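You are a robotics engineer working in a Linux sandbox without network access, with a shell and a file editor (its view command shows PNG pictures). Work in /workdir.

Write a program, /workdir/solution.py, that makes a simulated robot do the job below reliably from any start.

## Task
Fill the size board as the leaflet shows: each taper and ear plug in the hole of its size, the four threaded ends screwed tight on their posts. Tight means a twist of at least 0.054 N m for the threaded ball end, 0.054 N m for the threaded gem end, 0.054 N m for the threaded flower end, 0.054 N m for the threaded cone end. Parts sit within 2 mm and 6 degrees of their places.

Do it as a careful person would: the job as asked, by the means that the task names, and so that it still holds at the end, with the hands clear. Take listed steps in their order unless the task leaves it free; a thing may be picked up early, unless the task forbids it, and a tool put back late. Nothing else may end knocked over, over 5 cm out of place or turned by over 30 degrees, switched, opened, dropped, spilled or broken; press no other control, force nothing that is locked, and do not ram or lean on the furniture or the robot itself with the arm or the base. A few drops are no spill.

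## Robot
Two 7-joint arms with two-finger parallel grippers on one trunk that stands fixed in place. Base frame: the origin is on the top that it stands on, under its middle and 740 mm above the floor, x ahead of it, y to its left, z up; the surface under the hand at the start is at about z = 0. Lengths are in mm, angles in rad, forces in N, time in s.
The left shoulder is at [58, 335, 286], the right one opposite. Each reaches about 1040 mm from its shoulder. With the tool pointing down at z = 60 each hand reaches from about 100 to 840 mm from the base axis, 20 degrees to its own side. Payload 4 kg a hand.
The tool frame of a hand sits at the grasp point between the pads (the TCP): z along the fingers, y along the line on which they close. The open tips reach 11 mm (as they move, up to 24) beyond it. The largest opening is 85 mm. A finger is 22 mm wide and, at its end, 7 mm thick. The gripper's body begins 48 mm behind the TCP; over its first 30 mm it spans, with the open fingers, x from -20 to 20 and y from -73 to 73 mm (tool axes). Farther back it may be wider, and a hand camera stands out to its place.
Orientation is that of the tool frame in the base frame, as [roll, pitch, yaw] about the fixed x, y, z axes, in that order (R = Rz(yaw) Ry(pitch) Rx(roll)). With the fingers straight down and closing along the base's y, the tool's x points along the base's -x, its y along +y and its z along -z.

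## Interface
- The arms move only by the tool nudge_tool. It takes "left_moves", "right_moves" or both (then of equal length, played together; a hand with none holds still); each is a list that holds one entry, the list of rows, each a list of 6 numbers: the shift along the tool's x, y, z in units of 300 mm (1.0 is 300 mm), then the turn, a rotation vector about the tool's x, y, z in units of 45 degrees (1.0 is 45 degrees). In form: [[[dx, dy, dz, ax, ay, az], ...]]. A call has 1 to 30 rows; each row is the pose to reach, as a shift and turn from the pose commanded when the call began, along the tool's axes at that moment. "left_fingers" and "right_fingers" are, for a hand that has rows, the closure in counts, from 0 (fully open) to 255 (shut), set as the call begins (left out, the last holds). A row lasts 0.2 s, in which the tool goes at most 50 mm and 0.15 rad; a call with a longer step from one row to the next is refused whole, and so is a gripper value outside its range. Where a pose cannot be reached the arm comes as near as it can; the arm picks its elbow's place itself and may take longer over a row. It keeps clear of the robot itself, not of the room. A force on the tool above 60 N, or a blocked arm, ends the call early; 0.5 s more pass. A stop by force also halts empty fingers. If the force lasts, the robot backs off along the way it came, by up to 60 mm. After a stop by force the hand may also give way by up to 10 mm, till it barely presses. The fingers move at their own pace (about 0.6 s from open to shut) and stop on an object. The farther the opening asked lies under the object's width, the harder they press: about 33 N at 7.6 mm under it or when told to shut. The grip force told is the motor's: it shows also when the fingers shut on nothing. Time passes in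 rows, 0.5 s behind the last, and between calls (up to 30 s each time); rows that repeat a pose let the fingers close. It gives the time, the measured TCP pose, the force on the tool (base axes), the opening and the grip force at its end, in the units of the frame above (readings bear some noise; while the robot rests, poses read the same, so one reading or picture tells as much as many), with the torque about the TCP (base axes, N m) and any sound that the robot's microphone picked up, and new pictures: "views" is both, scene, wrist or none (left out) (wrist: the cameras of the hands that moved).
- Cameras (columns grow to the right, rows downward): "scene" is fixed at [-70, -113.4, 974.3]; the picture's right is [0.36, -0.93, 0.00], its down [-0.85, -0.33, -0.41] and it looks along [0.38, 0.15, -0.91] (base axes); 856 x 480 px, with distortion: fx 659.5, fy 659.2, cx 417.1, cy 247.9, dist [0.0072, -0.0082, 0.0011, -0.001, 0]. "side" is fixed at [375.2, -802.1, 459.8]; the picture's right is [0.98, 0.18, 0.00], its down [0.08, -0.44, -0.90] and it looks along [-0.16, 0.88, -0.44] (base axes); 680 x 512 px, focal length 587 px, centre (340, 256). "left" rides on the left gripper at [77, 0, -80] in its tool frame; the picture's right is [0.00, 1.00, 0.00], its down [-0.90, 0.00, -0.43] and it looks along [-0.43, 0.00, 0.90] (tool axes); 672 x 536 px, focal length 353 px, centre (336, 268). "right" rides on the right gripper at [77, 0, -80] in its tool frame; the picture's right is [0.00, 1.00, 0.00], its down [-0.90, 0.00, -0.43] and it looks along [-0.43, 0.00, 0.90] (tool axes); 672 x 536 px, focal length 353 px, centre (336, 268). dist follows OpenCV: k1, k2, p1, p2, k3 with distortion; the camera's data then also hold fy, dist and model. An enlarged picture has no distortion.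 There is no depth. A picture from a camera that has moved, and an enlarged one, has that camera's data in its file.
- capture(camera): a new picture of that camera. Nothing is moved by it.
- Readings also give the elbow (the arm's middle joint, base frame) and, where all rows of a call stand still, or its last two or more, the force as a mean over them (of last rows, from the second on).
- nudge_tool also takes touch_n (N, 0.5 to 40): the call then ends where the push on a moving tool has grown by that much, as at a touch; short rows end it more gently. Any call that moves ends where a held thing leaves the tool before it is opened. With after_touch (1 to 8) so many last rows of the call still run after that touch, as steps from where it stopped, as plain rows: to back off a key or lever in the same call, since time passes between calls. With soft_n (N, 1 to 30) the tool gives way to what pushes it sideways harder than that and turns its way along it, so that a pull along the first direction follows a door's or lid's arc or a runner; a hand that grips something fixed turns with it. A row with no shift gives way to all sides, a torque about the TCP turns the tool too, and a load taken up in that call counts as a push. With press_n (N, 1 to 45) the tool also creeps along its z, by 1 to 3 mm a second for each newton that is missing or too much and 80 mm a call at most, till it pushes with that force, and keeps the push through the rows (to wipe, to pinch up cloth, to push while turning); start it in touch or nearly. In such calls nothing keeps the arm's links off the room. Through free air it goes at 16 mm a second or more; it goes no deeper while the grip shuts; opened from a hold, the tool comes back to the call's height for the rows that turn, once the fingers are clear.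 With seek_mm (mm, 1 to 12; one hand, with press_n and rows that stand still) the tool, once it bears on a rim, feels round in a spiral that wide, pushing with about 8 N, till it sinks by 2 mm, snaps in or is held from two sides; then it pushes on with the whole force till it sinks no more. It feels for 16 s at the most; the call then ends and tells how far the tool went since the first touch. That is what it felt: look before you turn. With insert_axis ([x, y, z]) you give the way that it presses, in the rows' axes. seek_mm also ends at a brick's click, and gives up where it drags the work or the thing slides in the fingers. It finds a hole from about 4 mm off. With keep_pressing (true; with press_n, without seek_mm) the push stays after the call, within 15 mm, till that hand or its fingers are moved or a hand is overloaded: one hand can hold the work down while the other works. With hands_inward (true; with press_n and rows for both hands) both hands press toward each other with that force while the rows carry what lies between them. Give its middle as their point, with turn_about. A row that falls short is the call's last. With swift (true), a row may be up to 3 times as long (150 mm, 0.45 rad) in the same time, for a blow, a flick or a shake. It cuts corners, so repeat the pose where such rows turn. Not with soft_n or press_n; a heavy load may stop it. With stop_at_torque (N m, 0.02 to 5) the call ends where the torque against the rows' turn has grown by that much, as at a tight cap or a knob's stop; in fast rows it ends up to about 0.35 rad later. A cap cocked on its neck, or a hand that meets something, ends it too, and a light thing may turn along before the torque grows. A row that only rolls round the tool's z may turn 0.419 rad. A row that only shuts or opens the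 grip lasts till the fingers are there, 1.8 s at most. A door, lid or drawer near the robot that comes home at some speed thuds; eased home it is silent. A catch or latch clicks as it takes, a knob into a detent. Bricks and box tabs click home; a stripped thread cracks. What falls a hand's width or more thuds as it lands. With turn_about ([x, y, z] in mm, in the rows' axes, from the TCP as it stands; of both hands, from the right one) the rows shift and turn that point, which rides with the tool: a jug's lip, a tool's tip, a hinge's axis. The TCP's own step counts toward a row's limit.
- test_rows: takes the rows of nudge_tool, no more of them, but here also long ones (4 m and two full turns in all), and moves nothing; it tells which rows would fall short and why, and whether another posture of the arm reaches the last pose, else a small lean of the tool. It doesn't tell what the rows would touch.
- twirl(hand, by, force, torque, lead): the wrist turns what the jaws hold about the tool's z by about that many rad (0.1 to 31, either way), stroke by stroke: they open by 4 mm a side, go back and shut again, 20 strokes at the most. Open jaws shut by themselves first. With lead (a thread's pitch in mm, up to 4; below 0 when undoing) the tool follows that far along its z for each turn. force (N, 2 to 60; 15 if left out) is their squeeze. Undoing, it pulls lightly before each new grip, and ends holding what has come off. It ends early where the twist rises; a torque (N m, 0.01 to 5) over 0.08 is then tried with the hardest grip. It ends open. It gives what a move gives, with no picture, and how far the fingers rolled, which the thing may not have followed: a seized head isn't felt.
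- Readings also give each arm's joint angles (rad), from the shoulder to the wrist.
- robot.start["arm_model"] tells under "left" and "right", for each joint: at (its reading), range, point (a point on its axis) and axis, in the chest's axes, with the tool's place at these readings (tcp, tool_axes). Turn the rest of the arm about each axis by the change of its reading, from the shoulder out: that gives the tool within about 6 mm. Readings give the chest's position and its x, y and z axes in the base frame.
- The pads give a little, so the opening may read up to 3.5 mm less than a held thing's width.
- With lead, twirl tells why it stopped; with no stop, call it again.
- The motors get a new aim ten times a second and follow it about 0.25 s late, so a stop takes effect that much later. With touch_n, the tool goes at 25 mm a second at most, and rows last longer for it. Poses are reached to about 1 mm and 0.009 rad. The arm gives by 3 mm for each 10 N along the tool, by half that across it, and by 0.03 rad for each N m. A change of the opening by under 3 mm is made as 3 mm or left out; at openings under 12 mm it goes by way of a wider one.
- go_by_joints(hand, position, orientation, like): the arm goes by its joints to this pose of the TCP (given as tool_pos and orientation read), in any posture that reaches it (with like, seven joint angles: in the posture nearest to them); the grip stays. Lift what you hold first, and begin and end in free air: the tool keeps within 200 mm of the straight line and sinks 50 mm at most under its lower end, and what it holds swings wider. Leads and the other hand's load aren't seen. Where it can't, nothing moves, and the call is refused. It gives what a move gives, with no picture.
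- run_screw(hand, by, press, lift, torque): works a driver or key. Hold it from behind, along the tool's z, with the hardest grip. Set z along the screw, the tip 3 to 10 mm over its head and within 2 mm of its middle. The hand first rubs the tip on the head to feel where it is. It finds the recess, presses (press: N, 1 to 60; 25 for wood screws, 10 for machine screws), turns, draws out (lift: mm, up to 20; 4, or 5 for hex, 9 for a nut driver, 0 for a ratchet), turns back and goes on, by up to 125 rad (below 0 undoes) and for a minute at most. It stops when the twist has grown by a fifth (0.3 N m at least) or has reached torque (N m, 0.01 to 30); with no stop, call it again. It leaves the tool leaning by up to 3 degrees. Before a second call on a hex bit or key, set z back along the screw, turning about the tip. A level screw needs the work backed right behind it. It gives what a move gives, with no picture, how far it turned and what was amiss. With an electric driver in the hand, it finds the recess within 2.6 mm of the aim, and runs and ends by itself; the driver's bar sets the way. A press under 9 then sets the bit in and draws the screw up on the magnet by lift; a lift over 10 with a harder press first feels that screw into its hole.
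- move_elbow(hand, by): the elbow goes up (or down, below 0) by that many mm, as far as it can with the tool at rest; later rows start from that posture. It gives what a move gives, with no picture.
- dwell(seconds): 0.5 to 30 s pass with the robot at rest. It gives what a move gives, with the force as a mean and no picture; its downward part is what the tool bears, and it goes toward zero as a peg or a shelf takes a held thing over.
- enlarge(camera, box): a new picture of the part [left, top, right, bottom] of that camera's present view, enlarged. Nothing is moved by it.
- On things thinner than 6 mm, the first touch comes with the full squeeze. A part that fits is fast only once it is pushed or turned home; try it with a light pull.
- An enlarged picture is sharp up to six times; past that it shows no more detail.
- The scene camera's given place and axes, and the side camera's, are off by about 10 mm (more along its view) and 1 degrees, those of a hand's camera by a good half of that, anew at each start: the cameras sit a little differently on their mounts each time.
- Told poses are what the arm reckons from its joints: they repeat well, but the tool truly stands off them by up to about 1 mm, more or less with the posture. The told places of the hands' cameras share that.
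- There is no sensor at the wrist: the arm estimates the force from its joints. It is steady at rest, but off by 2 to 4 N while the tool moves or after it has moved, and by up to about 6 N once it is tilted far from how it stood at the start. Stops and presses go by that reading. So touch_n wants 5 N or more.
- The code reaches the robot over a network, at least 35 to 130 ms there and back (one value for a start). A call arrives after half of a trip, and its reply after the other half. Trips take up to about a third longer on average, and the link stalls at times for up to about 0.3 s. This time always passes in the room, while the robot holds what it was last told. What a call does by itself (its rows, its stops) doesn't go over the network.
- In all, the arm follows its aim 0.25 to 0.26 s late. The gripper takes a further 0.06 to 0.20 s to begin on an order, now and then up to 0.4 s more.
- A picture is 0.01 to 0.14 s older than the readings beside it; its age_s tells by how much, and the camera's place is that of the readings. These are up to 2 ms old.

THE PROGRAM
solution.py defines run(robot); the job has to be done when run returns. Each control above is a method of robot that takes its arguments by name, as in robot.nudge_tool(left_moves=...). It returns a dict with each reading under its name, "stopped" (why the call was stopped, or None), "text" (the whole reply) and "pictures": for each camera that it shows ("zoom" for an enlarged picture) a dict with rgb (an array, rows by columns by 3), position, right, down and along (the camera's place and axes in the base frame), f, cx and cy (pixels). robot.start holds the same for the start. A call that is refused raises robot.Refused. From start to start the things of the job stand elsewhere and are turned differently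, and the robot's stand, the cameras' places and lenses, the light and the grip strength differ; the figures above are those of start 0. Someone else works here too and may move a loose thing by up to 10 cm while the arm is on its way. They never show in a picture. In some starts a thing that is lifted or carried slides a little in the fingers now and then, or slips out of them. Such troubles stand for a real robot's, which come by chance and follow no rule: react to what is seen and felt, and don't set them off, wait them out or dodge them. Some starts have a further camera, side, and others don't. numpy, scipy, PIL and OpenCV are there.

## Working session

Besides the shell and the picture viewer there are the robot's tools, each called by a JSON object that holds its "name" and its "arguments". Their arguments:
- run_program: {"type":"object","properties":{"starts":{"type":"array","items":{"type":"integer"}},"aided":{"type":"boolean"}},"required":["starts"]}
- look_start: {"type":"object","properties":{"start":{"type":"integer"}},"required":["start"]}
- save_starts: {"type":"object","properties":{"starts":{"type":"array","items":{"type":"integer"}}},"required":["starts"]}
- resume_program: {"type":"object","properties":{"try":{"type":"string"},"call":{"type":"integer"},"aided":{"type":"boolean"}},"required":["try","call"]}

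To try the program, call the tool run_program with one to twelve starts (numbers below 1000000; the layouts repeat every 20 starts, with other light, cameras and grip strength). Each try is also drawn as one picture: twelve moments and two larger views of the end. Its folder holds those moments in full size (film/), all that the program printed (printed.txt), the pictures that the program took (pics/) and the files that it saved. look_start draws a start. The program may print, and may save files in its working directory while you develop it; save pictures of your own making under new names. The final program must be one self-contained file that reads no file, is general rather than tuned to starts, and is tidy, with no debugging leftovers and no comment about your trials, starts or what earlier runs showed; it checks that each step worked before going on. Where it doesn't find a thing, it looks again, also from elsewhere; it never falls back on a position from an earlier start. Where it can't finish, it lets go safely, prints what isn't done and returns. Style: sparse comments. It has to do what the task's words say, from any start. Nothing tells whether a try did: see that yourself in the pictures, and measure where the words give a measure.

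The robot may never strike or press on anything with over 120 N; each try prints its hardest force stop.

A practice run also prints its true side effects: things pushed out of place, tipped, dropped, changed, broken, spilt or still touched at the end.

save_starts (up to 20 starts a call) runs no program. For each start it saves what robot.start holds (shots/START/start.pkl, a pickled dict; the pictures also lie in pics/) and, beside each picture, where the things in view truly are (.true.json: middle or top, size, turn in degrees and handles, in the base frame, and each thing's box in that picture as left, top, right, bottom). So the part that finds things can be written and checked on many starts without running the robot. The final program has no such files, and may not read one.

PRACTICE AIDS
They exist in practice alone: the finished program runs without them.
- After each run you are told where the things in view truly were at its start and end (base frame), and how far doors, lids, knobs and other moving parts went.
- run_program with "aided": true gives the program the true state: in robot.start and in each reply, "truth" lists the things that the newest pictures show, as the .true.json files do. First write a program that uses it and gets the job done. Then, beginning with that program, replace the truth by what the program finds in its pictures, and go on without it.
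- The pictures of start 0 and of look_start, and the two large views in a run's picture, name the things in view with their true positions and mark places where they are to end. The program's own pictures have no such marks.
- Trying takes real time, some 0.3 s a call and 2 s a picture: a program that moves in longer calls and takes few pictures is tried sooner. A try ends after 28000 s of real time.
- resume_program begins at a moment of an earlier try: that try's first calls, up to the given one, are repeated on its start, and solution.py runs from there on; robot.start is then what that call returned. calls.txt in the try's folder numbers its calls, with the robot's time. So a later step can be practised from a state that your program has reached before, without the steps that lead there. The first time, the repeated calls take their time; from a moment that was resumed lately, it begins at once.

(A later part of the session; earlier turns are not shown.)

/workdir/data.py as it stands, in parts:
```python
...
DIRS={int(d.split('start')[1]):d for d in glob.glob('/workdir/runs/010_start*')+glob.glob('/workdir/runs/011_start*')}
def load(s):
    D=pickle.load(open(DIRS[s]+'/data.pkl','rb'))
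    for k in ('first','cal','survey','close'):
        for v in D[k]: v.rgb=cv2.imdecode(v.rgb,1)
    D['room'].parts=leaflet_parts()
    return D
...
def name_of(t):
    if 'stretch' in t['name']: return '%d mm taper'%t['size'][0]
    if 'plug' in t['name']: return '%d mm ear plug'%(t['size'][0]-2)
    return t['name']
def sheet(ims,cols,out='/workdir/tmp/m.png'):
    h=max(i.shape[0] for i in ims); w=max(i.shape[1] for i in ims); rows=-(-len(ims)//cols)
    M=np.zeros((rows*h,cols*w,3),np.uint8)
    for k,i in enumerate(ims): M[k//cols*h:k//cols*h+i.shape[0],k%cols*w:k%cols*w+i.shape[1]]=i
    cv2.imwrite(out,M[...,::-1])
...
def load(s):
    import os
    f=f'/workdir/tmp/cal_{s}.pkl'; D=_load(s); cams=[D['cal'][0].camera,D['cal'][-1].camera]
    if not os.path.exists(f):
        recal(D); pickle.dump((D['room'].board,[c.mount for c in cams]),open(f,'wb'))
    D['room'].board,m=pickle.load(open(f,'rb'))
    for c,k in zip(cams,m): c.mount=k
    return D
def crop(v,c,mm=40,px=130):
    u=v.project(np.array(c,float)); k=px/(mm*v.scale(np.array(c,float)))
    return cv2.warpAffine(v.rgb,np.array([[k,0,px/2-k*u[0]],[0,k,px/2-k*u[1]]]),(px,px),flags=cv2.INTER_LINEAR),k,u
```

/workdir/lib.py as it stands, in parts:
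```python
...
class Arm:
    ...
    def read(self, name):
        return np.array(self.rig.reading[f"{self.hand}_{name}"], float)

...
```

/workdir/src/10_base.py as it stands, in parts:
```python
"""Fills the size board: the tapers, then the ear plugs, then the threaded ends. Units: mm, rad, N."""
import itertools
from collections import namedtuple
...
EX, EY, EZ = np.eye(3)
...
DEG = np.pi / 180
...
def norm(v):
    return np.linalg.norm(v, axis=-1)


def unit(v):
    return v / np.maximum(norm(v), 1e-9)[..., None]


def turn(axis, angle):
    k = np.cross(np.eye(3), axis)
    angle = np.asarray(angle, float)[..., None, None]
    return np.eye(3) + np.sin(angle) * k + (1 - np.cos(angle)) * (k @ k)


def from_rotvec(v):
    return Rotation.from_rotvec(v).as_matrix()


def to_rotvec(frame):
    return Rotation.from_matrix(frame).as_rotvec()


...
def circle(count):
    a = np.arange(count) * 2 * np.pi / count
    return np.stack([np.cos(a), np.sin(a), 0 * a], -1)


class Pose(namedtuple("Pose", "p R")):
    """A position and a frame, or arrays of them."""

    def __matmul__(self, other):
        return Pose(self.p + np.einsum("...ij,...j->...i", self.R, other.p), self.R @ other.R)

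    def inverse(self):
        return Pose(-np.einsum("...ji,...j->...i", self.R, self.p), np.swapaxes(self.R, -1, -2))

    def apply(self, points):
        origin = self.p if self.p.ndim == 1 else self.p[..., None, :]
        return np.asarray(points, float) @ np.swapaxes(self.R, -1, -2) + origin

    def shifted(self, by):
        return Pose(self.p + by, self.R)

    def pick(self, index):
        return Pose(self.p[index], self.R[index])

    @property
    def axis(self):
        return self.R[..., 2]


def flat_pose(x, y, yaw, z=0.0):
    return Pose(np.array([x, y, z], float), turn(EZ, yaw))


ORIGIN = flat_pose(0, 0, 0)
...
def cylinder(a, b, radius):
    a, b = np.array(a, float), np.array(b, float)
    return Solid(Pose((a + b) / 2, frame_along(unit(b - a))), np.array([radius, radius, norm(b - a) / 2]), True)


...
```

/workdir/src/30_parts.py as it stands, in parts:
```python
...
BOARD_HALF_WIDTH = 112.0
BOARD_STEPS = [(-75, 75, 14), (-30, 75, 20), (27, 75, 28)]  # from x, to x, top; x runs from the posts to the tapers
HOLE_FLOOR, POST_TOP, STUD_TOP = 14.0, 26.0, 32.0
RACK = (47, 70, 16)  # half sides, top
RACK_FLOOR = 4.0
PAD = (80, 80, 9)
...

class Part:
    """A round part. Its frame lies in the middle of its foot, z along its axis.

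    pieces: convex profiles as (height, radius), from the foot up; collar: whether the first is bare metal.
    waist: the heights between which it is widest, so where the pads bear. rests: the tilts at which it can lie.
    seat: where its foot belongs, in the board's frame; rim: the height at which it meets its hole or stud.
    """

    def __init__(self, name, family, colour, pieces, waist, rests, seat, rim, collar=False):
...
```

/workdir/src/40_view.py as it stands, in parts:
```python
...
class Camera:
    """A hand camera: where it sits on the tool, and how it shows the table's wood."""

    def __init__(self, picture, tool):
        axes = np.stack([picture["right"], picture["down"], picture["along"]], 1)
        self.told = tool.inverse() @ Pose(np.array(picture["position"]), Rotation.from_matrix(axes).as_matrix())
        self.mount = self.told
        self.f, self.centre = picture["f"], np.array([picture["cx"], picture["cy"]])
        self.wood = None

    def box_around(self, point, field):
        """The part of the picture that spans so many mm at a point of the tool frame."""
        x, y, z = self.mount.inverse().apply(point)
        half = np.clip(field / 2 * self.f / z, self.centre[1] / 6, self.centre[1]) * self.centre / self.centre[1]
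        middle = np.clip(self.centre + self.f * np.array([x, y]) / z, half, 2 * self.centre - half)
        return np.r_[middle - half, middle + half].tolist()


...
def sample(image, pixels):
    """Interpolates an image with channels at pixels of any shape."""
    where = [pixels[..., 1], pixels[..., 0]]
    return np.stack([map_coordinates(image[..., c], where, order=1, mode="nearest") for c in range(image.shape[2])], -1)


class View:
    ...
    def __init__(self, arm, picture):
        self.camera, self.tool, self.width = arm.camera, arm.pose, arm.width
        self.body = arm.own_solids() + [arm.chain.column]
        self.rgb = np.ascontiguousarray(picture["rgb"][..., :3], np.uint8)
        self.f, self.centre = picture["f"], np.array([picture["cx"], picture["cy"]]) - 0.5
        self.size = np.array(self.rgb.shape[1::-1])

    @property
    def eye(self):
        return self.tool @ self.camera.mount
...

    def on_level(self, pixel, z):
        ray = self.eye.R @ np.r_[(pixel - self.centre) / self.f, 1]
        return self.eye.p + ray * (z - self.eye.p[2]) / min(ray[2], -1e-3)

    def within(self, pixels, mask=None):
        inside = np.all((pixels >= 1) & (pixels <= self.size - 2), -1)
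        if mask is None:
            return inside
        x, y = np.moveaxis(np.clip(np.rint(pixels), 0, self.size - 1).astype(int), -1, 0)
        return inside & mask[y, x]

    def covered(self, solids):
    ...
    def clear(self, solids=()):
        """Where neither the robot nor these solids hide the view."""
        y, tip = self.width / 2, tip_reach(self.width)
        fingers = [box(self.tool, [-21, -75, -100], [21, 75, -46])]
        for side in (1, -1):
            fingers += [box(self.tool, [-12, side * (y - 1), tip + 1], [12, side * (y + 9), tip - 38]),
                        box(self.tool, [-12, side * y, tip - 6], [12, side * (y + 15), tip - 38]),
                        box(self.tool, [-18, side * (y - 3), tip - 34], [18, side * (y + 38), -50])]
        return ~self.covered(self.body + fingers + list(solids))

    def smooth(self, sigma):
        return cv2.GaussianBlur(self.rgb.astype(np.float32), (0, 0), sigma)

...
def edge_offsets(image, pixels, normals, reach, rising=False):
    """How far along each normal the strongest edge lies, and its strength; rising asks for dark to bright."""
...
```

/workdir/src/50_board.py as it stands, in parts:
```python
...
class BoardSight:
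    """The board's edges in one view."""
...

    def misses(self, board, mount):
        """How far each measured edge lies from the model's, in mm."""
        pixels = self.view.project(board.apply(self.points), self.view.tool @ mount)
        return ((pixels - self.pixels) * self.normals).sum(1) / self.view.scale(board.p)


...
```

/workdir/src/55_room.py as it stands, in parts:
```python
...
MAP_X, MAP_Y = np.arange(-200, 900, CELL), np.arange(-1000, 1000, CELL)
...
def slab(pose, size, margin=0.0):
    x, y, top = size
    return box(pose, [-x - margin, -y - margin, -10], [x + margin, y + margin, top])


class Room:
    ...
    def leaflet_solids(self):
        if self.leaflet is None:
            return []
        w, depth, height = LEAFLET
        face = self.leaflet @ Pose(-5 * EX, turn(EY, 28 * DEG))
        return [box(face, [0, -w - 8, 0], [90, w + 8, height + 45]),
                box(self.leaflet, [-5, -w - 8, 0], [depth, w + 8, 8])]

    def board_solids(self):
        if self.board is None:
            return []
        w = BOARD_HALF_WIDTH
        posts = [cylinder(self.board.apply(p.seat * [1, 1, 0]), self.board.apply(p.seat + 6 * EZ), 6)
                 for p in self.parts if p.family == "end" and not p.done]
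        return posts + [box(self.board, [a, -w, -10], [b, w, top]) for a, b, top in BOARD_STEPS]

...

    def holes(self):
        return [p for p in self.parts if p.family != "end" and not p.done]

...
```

```bash
cd /workdir; python3 - <<'E'
s=open('/workdir/src/30_parts.py').read()
a=s.index("class Part:"); 
s=s[:a]+'''Colour = namedtuple("Colour", "hue spread saturation")  # degrees; the saturation from which it counts
BLACK = Colour(None, None, None)


class Part:
    """A round part. Its frame lies in the middle of its foot, z along its axis.

    pieces: the convex profiles of its base and its head, as (height, radius); collar: the base is bare steel.
    waist: the heights between which it is widest, so where the pads bear. rests: the tilts at which it can lie.
    seat: where its foot belongs, in the board's frame; rim: the height at which it meets its hole or stud.
    ragged: how far its head's outline departs from a circle.
    """

    def __init__(self, name, family, colour, pieces, waist, rests, seat, rim, collar=False, ragged=0.0):
        self.name, self.family, self.colour = name, family, colour
        self.pieces, self.collar, self.ragged = [np.array(piece, float) for piece in pieces], collar, ragged
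        self.waist, self.rests = waist, np.array(rests) * DEG
        self.seat, self.rim = np.array(seat, float), rim
        self.profile = np.vstack(self.pieces)
        self.height, self.radius = self.profile.max(0)
        self.clouds = [(circle(48) * piece[:, 1, None, None] + EZ * piece[:, :1, None]).reshape(-1, 3)
                       for piece in self.pieces]
        self.middle = self.height / 2 * EZ
        self.pose, self.done = None, False

    def sag(self, tilt):
        """How far the lowest point lies under the middle of the foot at this tilt."""
        tilt = np.asarray(tilt)[..., None]
        return (self.profile[:, 1] * np.abs(np.sin(tilt)) - self.profile[:, 0] * np.cos(tilt)).max(-1)

    def resting(self, place, tilt, heading):
        """The pose with the middle over place, lying on the level of place."""
        frame = turn(EZ, heading) @ turn(EY, tilt)
        return Pose(place - (frame @ self.middle) * [1, 1, 0] + self.sag(tilt) * EZ, frame)

    def solids(self, pose):
        return [cylinder(*pose.apply(np.outer(piece[[0, -1], 0], EZ)), piece[:, 1].max()) for piece in self.pieces]

    def spheres(self):
        heights = np.linspace(self.radius / 2, self.height - self.radius / 2, int(self.height / 8) + 2)
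        return np.c_[np.outer(heights, EZ), np.full(len(heights), self.radius + 1)]


def make_taper(size, height, colour, y):
    r = size / 2 - 0.1
    pieces = [[(0, r - 1), (1, r), (height / 2, r)],
              [(height / 2, r), (height - 1.5, 0.165 * size), (height, 0.08 * size)]]
    return Part(f"{size} mm taper", "taper", colour, pieces, (1, height / 2), [0, 90], (51, y, HOLE_FLOOR), 28.0)


def make_plug(size, colour, y):
    r = size / 2 - 0.1
    pieces = [[(0, r - 1), (1, r), (14.8, r)],
              [(14.8, r), (17.3, r + 1.1), (17.9, r + 1.1), (19.2, 0.75 * r), (20, 0.3 * r)]]
    return Part(f"{size} mm ear plug", "plug", colour, pieces, (17.3, 17.9), [0, 86, 180], (4, y, HOLE_FLOOR), 20.0)


def make_end(name, colour, head, waist, rests, y, **looks):
    pieces = [[(0, 6.6), (0.5, 7.05), (head[0][0], 7.05)], head]
    return Part(f"threaded {name} end", "end", colour, pieces, waist, rests, (-55, y, POST_TOP), STUD_TOP, **looks)


def leaflet_parts():
    """The parts in the leaflet's order, with the colours that it gives them."""
    sizes, rows = (12, 14, 16, 18, 20), (84, 42, 0, -42, -84)
    tapers = [Colour(42, 9, 0.66), Colour(346, 22, 0.52), Colour(277, 24, 0.5), Colour(215, 15, 0.55), Colour(164, 17, 0.55)]
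    plugs = [Colour(5, 13, 0.55), Colour(23, 9, 0.66), Colour(140, 20, 0.38), Colour(42, 9, 0.6), Colour(225, 17, 0.42)]
    ball = [(14.5 + 7.5 * np.sin(a), 7.5 * np.cos(a)) for a in np.linspace(-47, 85, 9) * DEG]
    gem = [(8.7, 7.7), (11.8, 7.7), (16, 4.8)]
    flower = [(8, 8.0), (9, 8.6), (11, 8.6), (12, 8.0), (14.3, 1.5)]
    return ([make_taper(*a) for a in zip(sizes, (65, 68.3, 71.5, 74.8, 78), tapers, rows)]
            + [make_plug(*a) for a in zip(sizes, plugs, rows)]
            + [make_end("ball", Colour(39, 9, 0.52), ball, (14, 15), [0, 88], 75),
               make_end("gem", Colour(269, 20, 0.28), gem, (8.7, 11.8), [0, 86, 125, 180], 25, collar=True, ragged=0.3),
               make_end("flower", Colour(340, 20, 0.25), flower, (9, 11), [0, 74, 162], -25, collar=True, ragged=1.6),
               make_end("cone", BLACK, [(9, 6.7), (21.7, 1.2)], (0.5, 9), [0, 89, 114], -75)])
'''
open('/workdir/src/30_parts.py','w').write(s)
s=open('/workdir/src/40_view.py').read()
s=s.replace("        self.wood = None\n","        self.wood = self.white = None\n").replace("and how it shows the table's wood","and how it shows wood and white")
s=s.replace('''    def smooth(self, sigma):''','''    def patch(self, point, field, scale):
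        """The square of so many mm round a point, as a view with so many pixels for each mm."""
        view, zoom, side = copy.copy(self), scale / self.scale(point), int(field * scale)
        shift = side / 2 - zoom * self.project(point)
        source = self.rgb if zoom > 0.8 else cv2.GaussianBlur(self.rgb, (0, 0), 0.4 / zoom)
        warp = np.c_[zoom * np.eye(2), shift]
        view.rgb = cv2.warpAffine(source, warp, (side, side), flags=cv2.INTER_CUBIC, borderMode=cv2.BORDER_REPLICATE)
        view.f, view.centre, view.size = zoom * self.f, zoom * self.centre + shift, np.array([side, side])
        view.shown = cv2.warpAffine(self.shown.astype(np.uint8), warp, (side, side)) > 0
        return view

    def likeness(self, colour, sigma=0.8):
        """How much each pixel looks like the colour, from 0 to 1."""
        balanced = (self.smooth(sigma) / (255 * self.camera.white)).astype(np.float32)
        hue, saturation, value = np.moveaxis(cv2.cvtColor(balanced, cv2.COLOR_RGB2HSV), -1, 0)
        if colour is BLACK:
            return np.clip((0.42 - value / self.level) / 0.17, 0, 1)
        away = np.abs((hue - colour.hue + 180) % 360 - 180) / colour.spread
        return (np.clip(3 * (1.15 - away), 0, 1) * np.clip(0.5 + (saturation - colour.saturation) / 0.16, 0, 1)
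                * np.clip(value / self.level / 0.1 - 1, 0, 1))

    def smooth(self, sigma):''')
s=s.replace('''        self.size = np.array(self.rgb.shape[1::-1])
''','''        self.size = np.array(self.rgb.shape[1::-1])
        self.shown = np.ones(self.rgb.shape[:2], bool)
        self.level = np.percentile(self.rgb.max(-1), 70) / 255
''').replace("return ~self.covered(self.body + fingers + list(solids))","return self.shown & ~self.covered(self.body + fingers + list(solids))")
open('/workdir/src/40_view.py','w').write(s)
s=open('/workdir/src/10_base.py').read()
s=s.replace("import itertools","import copy\nimport itertools")
open('/workdir/src/10_base.py','w').write(s)
s=open('/workdir/src/55_room.py').read()
s=s.replace('''    def holes(self):''','''    def floor(self, points):
        """The height of what lies under each point: the table, the pad, the rack or the board."""
        height = np.zeros(points.shape[:-1])
        slabs = [(pose, -x, x, y, top) for pose, (x, y, top) in ((self.pad, PAD), (self.rack, RACK)) if pose is not None]
        for pose, front, back, side, top in slabs + [(self.board, a, b, BOARD_HALF_WIDTH, z) for a, b, z in BOARD_STEPS]:
            x, y, _ = np.moveaxis(pose.inverse().apply(points), -1, 0)
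            height = np.where((x > front) & (x < back) & (np.abs(y) < side), top, height)
        return height

    def on_table(self, point):
        i, j = np.searchsorted(MAP_X, point[0]), np.searchsorted(MAP_Y, point[1])
        return i < len(MAP_X) and j < len(MAP_Y) and self.table[j, i]

    def holes(self):''')
open('/workdir/src/55_room.py','w').write(s)
s=open('/workdir/src/50_board.py').read()
s=s.replace('''    def misses(self, board, mount):''','''    def white(self, board):
        spots = [(x, y, z) for x, z in ((4, 20), (51, 28)) for y in (-63, -21, 21, 63)]
        colours = sample(self.view.smooth(1.5), self.view.project(board.apply(spots)))
        return colours / colours[:, 1:2]

    def misses(self, board, mount):''')
open('/workdir/src/50_board.py','w').write(s)
E
cat > src/60_find.py <<'E'
# ---------------------------------------------------------------- finding and measuring a part

PIXELS_PER_MM = 3.0
DIRECTIONS = 8
Sighting = namedtuple("Sighting", "score pose floor sight")


def hull_outline(pixels, points, spacing):
    """Evenly spaced points on the outline of a convex cloud, their outward normals, and the outline's sides."""
    corners = cv2.convexHull(pixels.astype(np.float32), returnPoints=False)[:, 0]
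    corners = np.r_[corners, corners[0]]
    sides = np.diff(pixels[corners], axis=0)
    normals = unit(sides[:, ::-1] * [1, -1])
    run = np.r_[0, np.cumsum(norm(sides))]
    at = np.linspace(0, run[-1], int(run[-1] / spacing) + 3, endpoint=False)
    side = np.searchsorted(run, at, "right") - 1
    share = ((at - run[side]) / np.maximum(np.diff(run), 1e-9)[side])[:, None]
    spots = points[corners[side]] * (1 - share) + points[corners[side + 1]] * share
    return spots, normals[side], (normals, (normals * pixels[corners[:-1]]).sum(1))


def outside_by(sides, pixels):
    return (pixels @ sides[0].T - sides[1]).max(-1)


class PartSight:
    """The surroundings of a part in one view, made ready to match the part's outline and colour."""

    def __init__(self, view, part, point, hiding=(), held=False):
        self.part = part
        self.view = view.patch(point, part.height + 50, PIXELS_PER_MM)
        self.clear = self.view.shown if held else self.view.clear(hiding)
        self.colour = self.view.likeness(part.colour)
        tones = self.view.smooth(0.8) / 255
        shade = cv2.GaussianBlur(tones.mean(-1), (0, 0), 2.5)[..., None] + 0.3 * view.level
        self.image = np.dstack([tones ** 1.6 / view.level ** 1.6, 0.25 * self.colour])
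        dx, dy = (np.dstack([cv2.Sobel(tones, cv2.CV_32F, *d) / shade, cv2.Sobel(0.25 * self.colour, cv2.CV_32F, *d)])
                  for d in ((1, 0), (0, 1)))
        slopes = np.array([norm(c * dx + s * dy) for c, s, _ in circle(2 * DIRECTIONS)[:DIRECTIONS]], np.float32)
        across = np.maximum(slopes - 0.6 * np.roll(slopes, DIRECTIONS // 2, 0) - 0.05, 0)
        grow = cv2.getStructuringElement(cv2.MORPH_ELLIPSE, (2 * int(part.ragged * PIXELS_PER_MM) + 1,) * 2)
        edges = [cv2.dilate(a / (a + 0.2), grow) for a in across]
        self.maps = np.where(self.clear, edges + [self.colour], 0.25).astype(np.float32)

    def outline(self, pose, floor):
        """Points of the part on its visible edges with their normals, and pixels in and round its coloured area."""
        part, view = self.part, self.view
        hulls = [hull_outline(view.project(pose.apply(cloud)), cloud, PIXELS_PER_MM) for cloud in part.clouds]
        joint = part.pieces[0][-1, 0]
        front = int(pose.inverse().apply(view.eye.p)[2] > joint)
        coloured = hulls[int(part.collar):]
        points, normals, inner, outer = [], [], [], []
        for k, (spots, ways, _) in enumerate(hulls):
            pixels = view.project(pose.apply(spots))
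            free = outside_by(hulls[1 - k][2], pixels) > -0.5
            shown = pose.apply(spots)[:, 2] > floor - 1
            keep = shown & (free | (k == front) & (part.collar | (np.abs(spots[:, 2] - joint) > 1)))
            points.append(spots[keep])
            normals.append(ways[keep])
            if k >= part.collar:
                middle = view.project(pose.apply(spots * [0, 0, 1]))
                inside = np.vstack([(middle + t * (pixels - middle))[shown][::2] for t in (0.35, 0.75)])
                inner.append(inside[outside_by(hulls[0][2], inside) > 0] if part.collar and not front else inside)
                outer.append((pixels + (1.2 + part.ragged) * PIXELS_PER_MM * ways)[shown])
        outer = np.vstack(outer)
        outer = outer[np.min([outside_by(hull[2], outer) for hull in coloured], 0) > PIXELS_PER_MM]
        return np.vstack(points), np.vstack(normals), np.vstack(inner), outer

    def scores(self, pose, floor, reach=0):
        """How well the part in this pose matches, for each shift in the picture up to reach pixels."""
        points, normals, inner, outer = self.outline(pose, floor)
        channels = np.rint(np.arctan2(normals[:, 1], normals[:, 0]) / np.pi * DIRECTIONS).astype(int) % DIRECTIONS
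        windows = np.lib.stride_tricks.sliding_window_view(self.maps, (2 * reach + 1,) * 2, (1, 2))

        def mean(channel, pixels):
            x, y = np.clip(np.rint(pixels).astype(int) - reach, 0, windows.shape[1] - 1).T
            return windows[channel, y, x].sum(0) / max(len(x), 8)

        colour = mean(DIRECTIONS, inner) - mean(DIRECTIONS, outer)
        return np.sqrt(mean(channels, self.view.project(pose.apply(points))) * np.maximum(colour, 0))

    def search(self, pose, floor, reach, plane=EZ):
        """Shifts the pose within a plane, by up to reach mm, to where it matches best."""
        reach = int(reach * PIXELS_PER_MM)
        _, score, _, at = cv2.minMaxLoc(cv2.GaussianBlur(self.scores(pose, floor, reach), (3, 3), 0))
        middle, eye = pose.apply(self.part.middle), self.view.eye.p
        ray = self.view.ray(self.view.project(middle) + at - reach)
        return score, pose.shifted(eye + ray * ((middle - eye) @ plane) / (ray @ plane) - middle)

    def measure(self, pose, floor, reach):
        points, normals = self.outline(pose, floor)[:2]
        pixels = self.view.project(pose.apply(points))
        offsets, strength = edge_offsets(self.image, pixels, normals, (reach + self.part.ragged) * PIXELS_PER_MM)
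        found = self.view.within(pixels, self.clear) & (strength > 0.02)
        self.points, self.normals = points[found], normals[found]
        self.pixels = (pixels + offsets[:, None] * normals)[found]
        self.weights = np.sqrt(strength / (strength + 0.08))[found]

    def misses(self, pose):
        gaps = ((self.view.project(pose.apply(self.points)) - self.pixels) * self.normals).sum(1)
        return self.weights * gaps / PIXELS_PER_MM / (1 + 2 * self.part.ragged)


def fit_part(sights, pose, floor, axes, leeway, prior=None):
    """Refines a pose. leeway: how far it is expected to shift (mm) and turn (degrees) from prior along axes."""
    part = sights[0].part
    prior = prior or pose
    middle = prior.apply(part.middle)

    def unpack(x):
        frame = from_rotvec(axes @ x[3:] * DEG) @ prior.R
        return Pose(middle + axes @ x[:3] - frame @ part.middle, frame)

    def misses(x):
        return np.concatenate([sight.misses(unpack(x)) for sight in sights] + [np.repeat(0.2 * x / leeway, 6)])

    x = np.r_[(pose.apply(part.middle) - middle) @ axes, to_rotvec(pose.R @ prior.R.T) @ axes / DEG]
    for reach in (1.6, 1.0, 0.7):
        for sight in sights:
            sight.measure(unpack(x), floor, reach)
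        x = least_squares(misses, x, loss="soft_l1", f_scale=0.2, x_scale=[1, 1, 1, 5, 5, 5], max_nfev=6).x
    return unpack(x)


def fit_resting(sights, pose, floor):
    pose = fit_part(sights, pose, floor, np.eye(3), np.array([30, 30, 0.5, 1.5, 1.5, 30]))
    return Sighting(np.mean([sight.scores(pose, floor)[0, 0] for sight in sights]), pose, floor, sights[-1])


def colour_spots(view, part, room, near=None):
    """The middles of the blobs in the picture that have the part's colour and about its size."""
    likeness = view.likeness(part.colour) * view.clear(room.leaflet_solids() + room.screens(part))
    scale = view.scale(view.on_level(view.size / 2, 10))
    _, labels, stats, middles = cv2.connectedComponentsWithStats(
        (cv2.GaussianBlur(likeness, (0, 0), 1.5 * scale) > 0.35).astype(np.uint8))
    area = stats[1:, cv2.CC_STAT_AREA] / scale ** 2
    spots = [middles[1 + k] for k in np.argsort(-area) if 40 < area[k] < 5 * part.height * part.radius + 400]
    places = [view.on_level(spot, 10) for spot in spots]
    return [spot for spot, place in zip(spots, places)
            if room.on_table(place) and (near is None or norm(view.project(near) - spot) < 25 * scale)][:4]


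def resting_poses(view, part, room, spot):
    """The ways in which the part could rest, given that it shows at this pixel, with the floor round it."""
    for floor in sorted({0, PAD[2], RACK[2], *(step[2] for step in BOARD_STEPS)}):
        sunk = [RACK_FLOOR] * (floor == RACK[2] and part.family == "taper")
        for level, tilt in [(floor, tilt) for tilt in part.rests] + [(level, 0) for level in sunk]:
            rise = part.resting(np.zeros(3), tilt, 0).apply(part.middle)[2]
            place = view.on_level(spot, level + rise) - rise * EZ
            if floor in room.floor(place + 7 * np.vstack([circle(8), EZ])):
                count = 1 if abs(np.sin(tilt)) < 0.1 else 36 if part.family == "taper" else 24
                yield [part.resting(place, tilt, h) for h in np.arange(count) * 2 * np.pi / count], floor


def find_part(view, part, room, near=None):
    """The sightings of a part in a view, one for each blob of its colour, best first."""
    sightings = []
    for spot in colour_spots(view, part, room, near):
        sight = PartSight(view, part, view.on_level(spot, room.floor(view.on_level(spot, 15)) + part.height / 3))
        matches = []
        for poses, floor in resting_poses(view, part, room, spot):
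            found = [sight.search(pose, floor, 4 + part.height / 8) for pose in poses]
            for _ in range(min(len(found), 3)):
                score, pose = max(found, key=lambda match: match[0])
                matches.append((score + 0.03 * (len(poses) == 1), pose, floor))
                found = [match for match in found if match[1].axis @ pose.axis < 0.8] or [(0, pose)]
        matches = sorted(matches, key=lambda match: -match[0])[:5]
        fits = [fit_resting([sight], pose, floor) for score, pose, floor in matches if score > max(0.3, matches[0][0] - 0.15)]
        fits = [fit._replace(score=fit.score - room.doubt(part, fit.pose, fit.floor)) for fit in fits]
        sightings += sorted(fits, key=lambda fit: -fit.score)[:1]
    return sorted(sightings, key=lambda fit: -fit.score)
E
python3 - <<'E'
s=open('/workdir/src/40_view.py').read()
s=s.replace('''    def on_level(self, pixel, z):
        ray = self.eye.R @ np.r_[(pixel - self.centre) / self.f, 1]
''','''    def ray(self, pixel):
        return self.eye.R @ np.r_[(pixel - self.centre) / self.f, 1]

    def on_level(self, pixel, z):
        ray = self.ray(pixel)
''')
s=s.replace('''    @property
    def eye(self):
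        return self.tool @ self.camera.mount

    def project(self, points, eye=None):
        local = (eye or self.eye).inverse().apply(points)
''','''    @property
    def eye(self):
        mount = self.camera.mount
        return Pose(self.tool.p + self.tool.R @ mount.p, self.tool.R @ mount.R)

    def project(self, points, eye=None):
        eye = eye or self.eye
        local = (points - eye.p) @ eye.R
''')
open('/workdir/src/40_view.py','w').write(s)
s=open('/workdir/src/55_room.py').read()
s=s.replace('''    def on_table(self, point):''','''    def doubt(self, part, pose, floor):
        """What speaks against a part resting so: an unusual tilt, or another floor under it."""
        beneath = self.floor(pose.apply(part.middle) + 3 * np.vstack([circle(8), EZ]))
        return 0.15 * np.mean(beneath != floor) + 0.04 * (pose.axis[2] < -0.5) + 0.01 * (pose.axis[2] < 0.9)

    def screens(self, part):
        """What could be taken for the part: the parts on the board, and for a black one the board and the holes."""
        screens = [s for p in self.parts if p.done for s in p.solids(p.pose)]
        if part.colour is BLACK:
            screens += self.board_solids() + [slab(self.rack, RACK)] * (self.rack is not None) if self.rack else self.board_solids()
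        return screens

    def on_table(self, point):''')
open('/workdir/src/55_room.py','w').write(s)
s=open('/workdir/data.py').read()
s=s.replace("    for c,k in zip(cams,m): c.mount=k\n","""    for c,k in zip(cams,m): c.mount=k
    for k in ('first','cal','survey','close'):
        for v in D[k]: v.shown=np.ones(v.rgb.shape[:2],bool); v.level=np.percentile(v.rgb.max(-1),70)/255
    for c in cams: c.white=np.median(np.vstack([BoardSight(v,[],[]).white(D['room'].board) for v in D['cal'] if v.camera is c]),0)
""")
s+='''
def draw(v,c,sg,mm,px=132,txt=''):
    im,k,u=crop(v,c,mm,px)
    if sg:
        P=sg.sight.outline(sg.pose,sg.floor)[0]
        for p in np.rint((v.project(sg.pose.apply(P))-u)*k+px/2).astype(int):
            if 0<=p.min() and p.max()<px: im[p[1],p[0]]=(0,255,255)
    cv2.putText(im,txt,(1,10),0,0.36,(255,255,255),1); return im
'''
open('/workdir/data.py','w').write(s)
E
./build.sh; cat > tmp/t_close.py <<'E'
import sys; sys.path.insert(0,'/workdir')
from data import *
ims=[]; t0=time.time()
for s in sorted(DIRS):
    D=load(s); V={name_of(v.truth):v for v in D['close']}; room=D['room']; E=[]
    for p in room.parts:
        v=V[p.name]; t=v.truth; c=np.array(t['centre']); sg=find_part(v,p,room); sg=sg[0] if sg else None
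        txt='none'
        if sg:
            e=sg.pose.apply(p.middle)-c; tilt=np.degrees(np.arccos(sg.pose.axis[2])); txt='%.2f %.1f %d'%(sg.score,norm(e),tilt-t['tilt']); E.append(np.r_[e,sg.score])
            if norm(e)>2.2 or abs(tilt-t['tilt'])>6 or sg.score<0.5: print(s,p.name,txt,e,sg.floor)
        else: print(s,p.name,'NONE')
        ims.append(draw(v,c,sg,75 if 'taper' in p.name else 42,txt=txt))
    print(s,np.mean(E,0),np.std(E,0),round(time.time()-t0))
sheet(ims,14)
E
python3 tmp/t_close.py
```

```text
1197 lib.pyTraceback (most recent call last):
  File "/workdir/tmp/t_close.py", line 7, in <module>
    v=V[p.name]; t=v.truth; c=np.array(t['centre']); sg=find_part(v,p,room); sg=sg[0] if sg else None
                                                        ~~~~~~~~~^^^^^^^^^^
  File "/workdir/lib.py", line 1072, in find_part
    sight = PartSight(view, part, view.on_level(spot, room.floor(view.on_level(spot, 15)) + part.height / 3))
  File "/workdir/lib.py", line 950, in __init__
    dx, dy = (np.dstack([cv2.Sobel(tones, cv2.CV_32F, *d) / shade, cv2.Sobel(0.25 * self.colour, cv2.CV_32F, *d)])
    ^^^^^^
  File "/workdir/lib.py", line 950, in <genexpr>
    dx, dy = (np.dstack([cv2.Sobel(tones, cv2.CV_32F, *d) / shade, cv2.Sobel(0.25 * self.colour, cv2.CV_32F, *d)])
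                                                                   ~~~~~~~~~^^^^^^^^^^^^^^^^^^^^^^^^^^^^^^^^^^^^
cv2.error: OpenCV(4.12.0) /io/opencv/modules/imgproc/src/filter.simd.hpp:3096: error: (-213:The function/feature is not implemented) Unsupported combination of buffer format (=6), and destination format (=5) in function 'getLinearColumnFilter'
```

View /workdir/tmp/m.png

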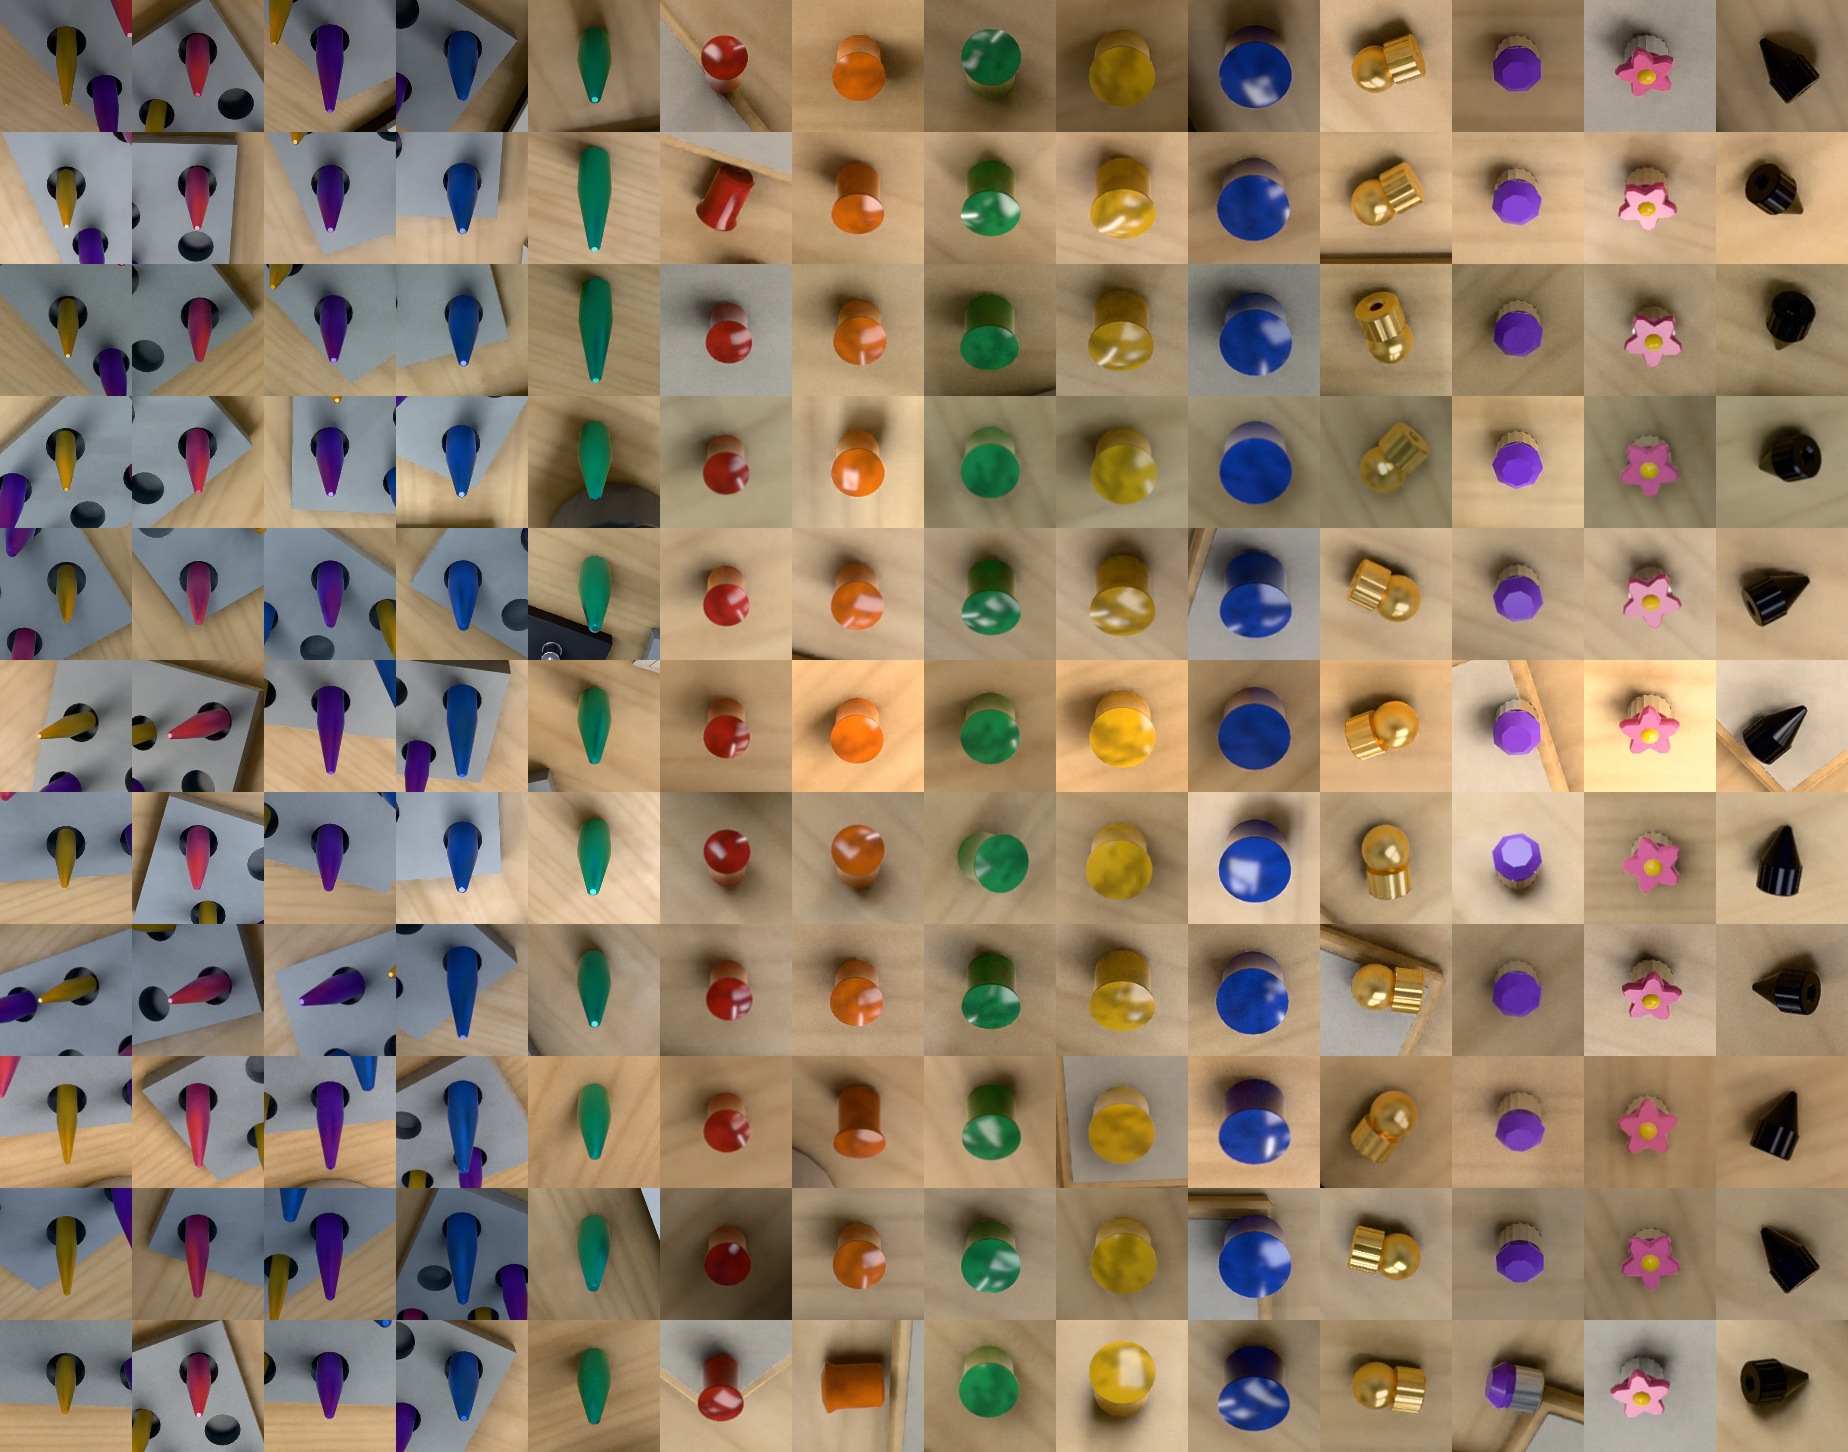

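```bash
cd /workdir; ls; wc -l src/*.py
```

```text
__pycache__
all_truth.txt
build.sh
data.py
devlib.py
kin.py
lib.py
mont.py
ortho.py
pics
runs
shots
solution.py
src
start0
tmp
  118 src/10_base.py
  298 src/20_arm.py
   87 src/30_parts.py
  145 src/40_view.py
   91 src/50_board.py
  162 src/55_room.py
  171 src/60_find.py
  111 src/80_scout.py
 1183 total
```

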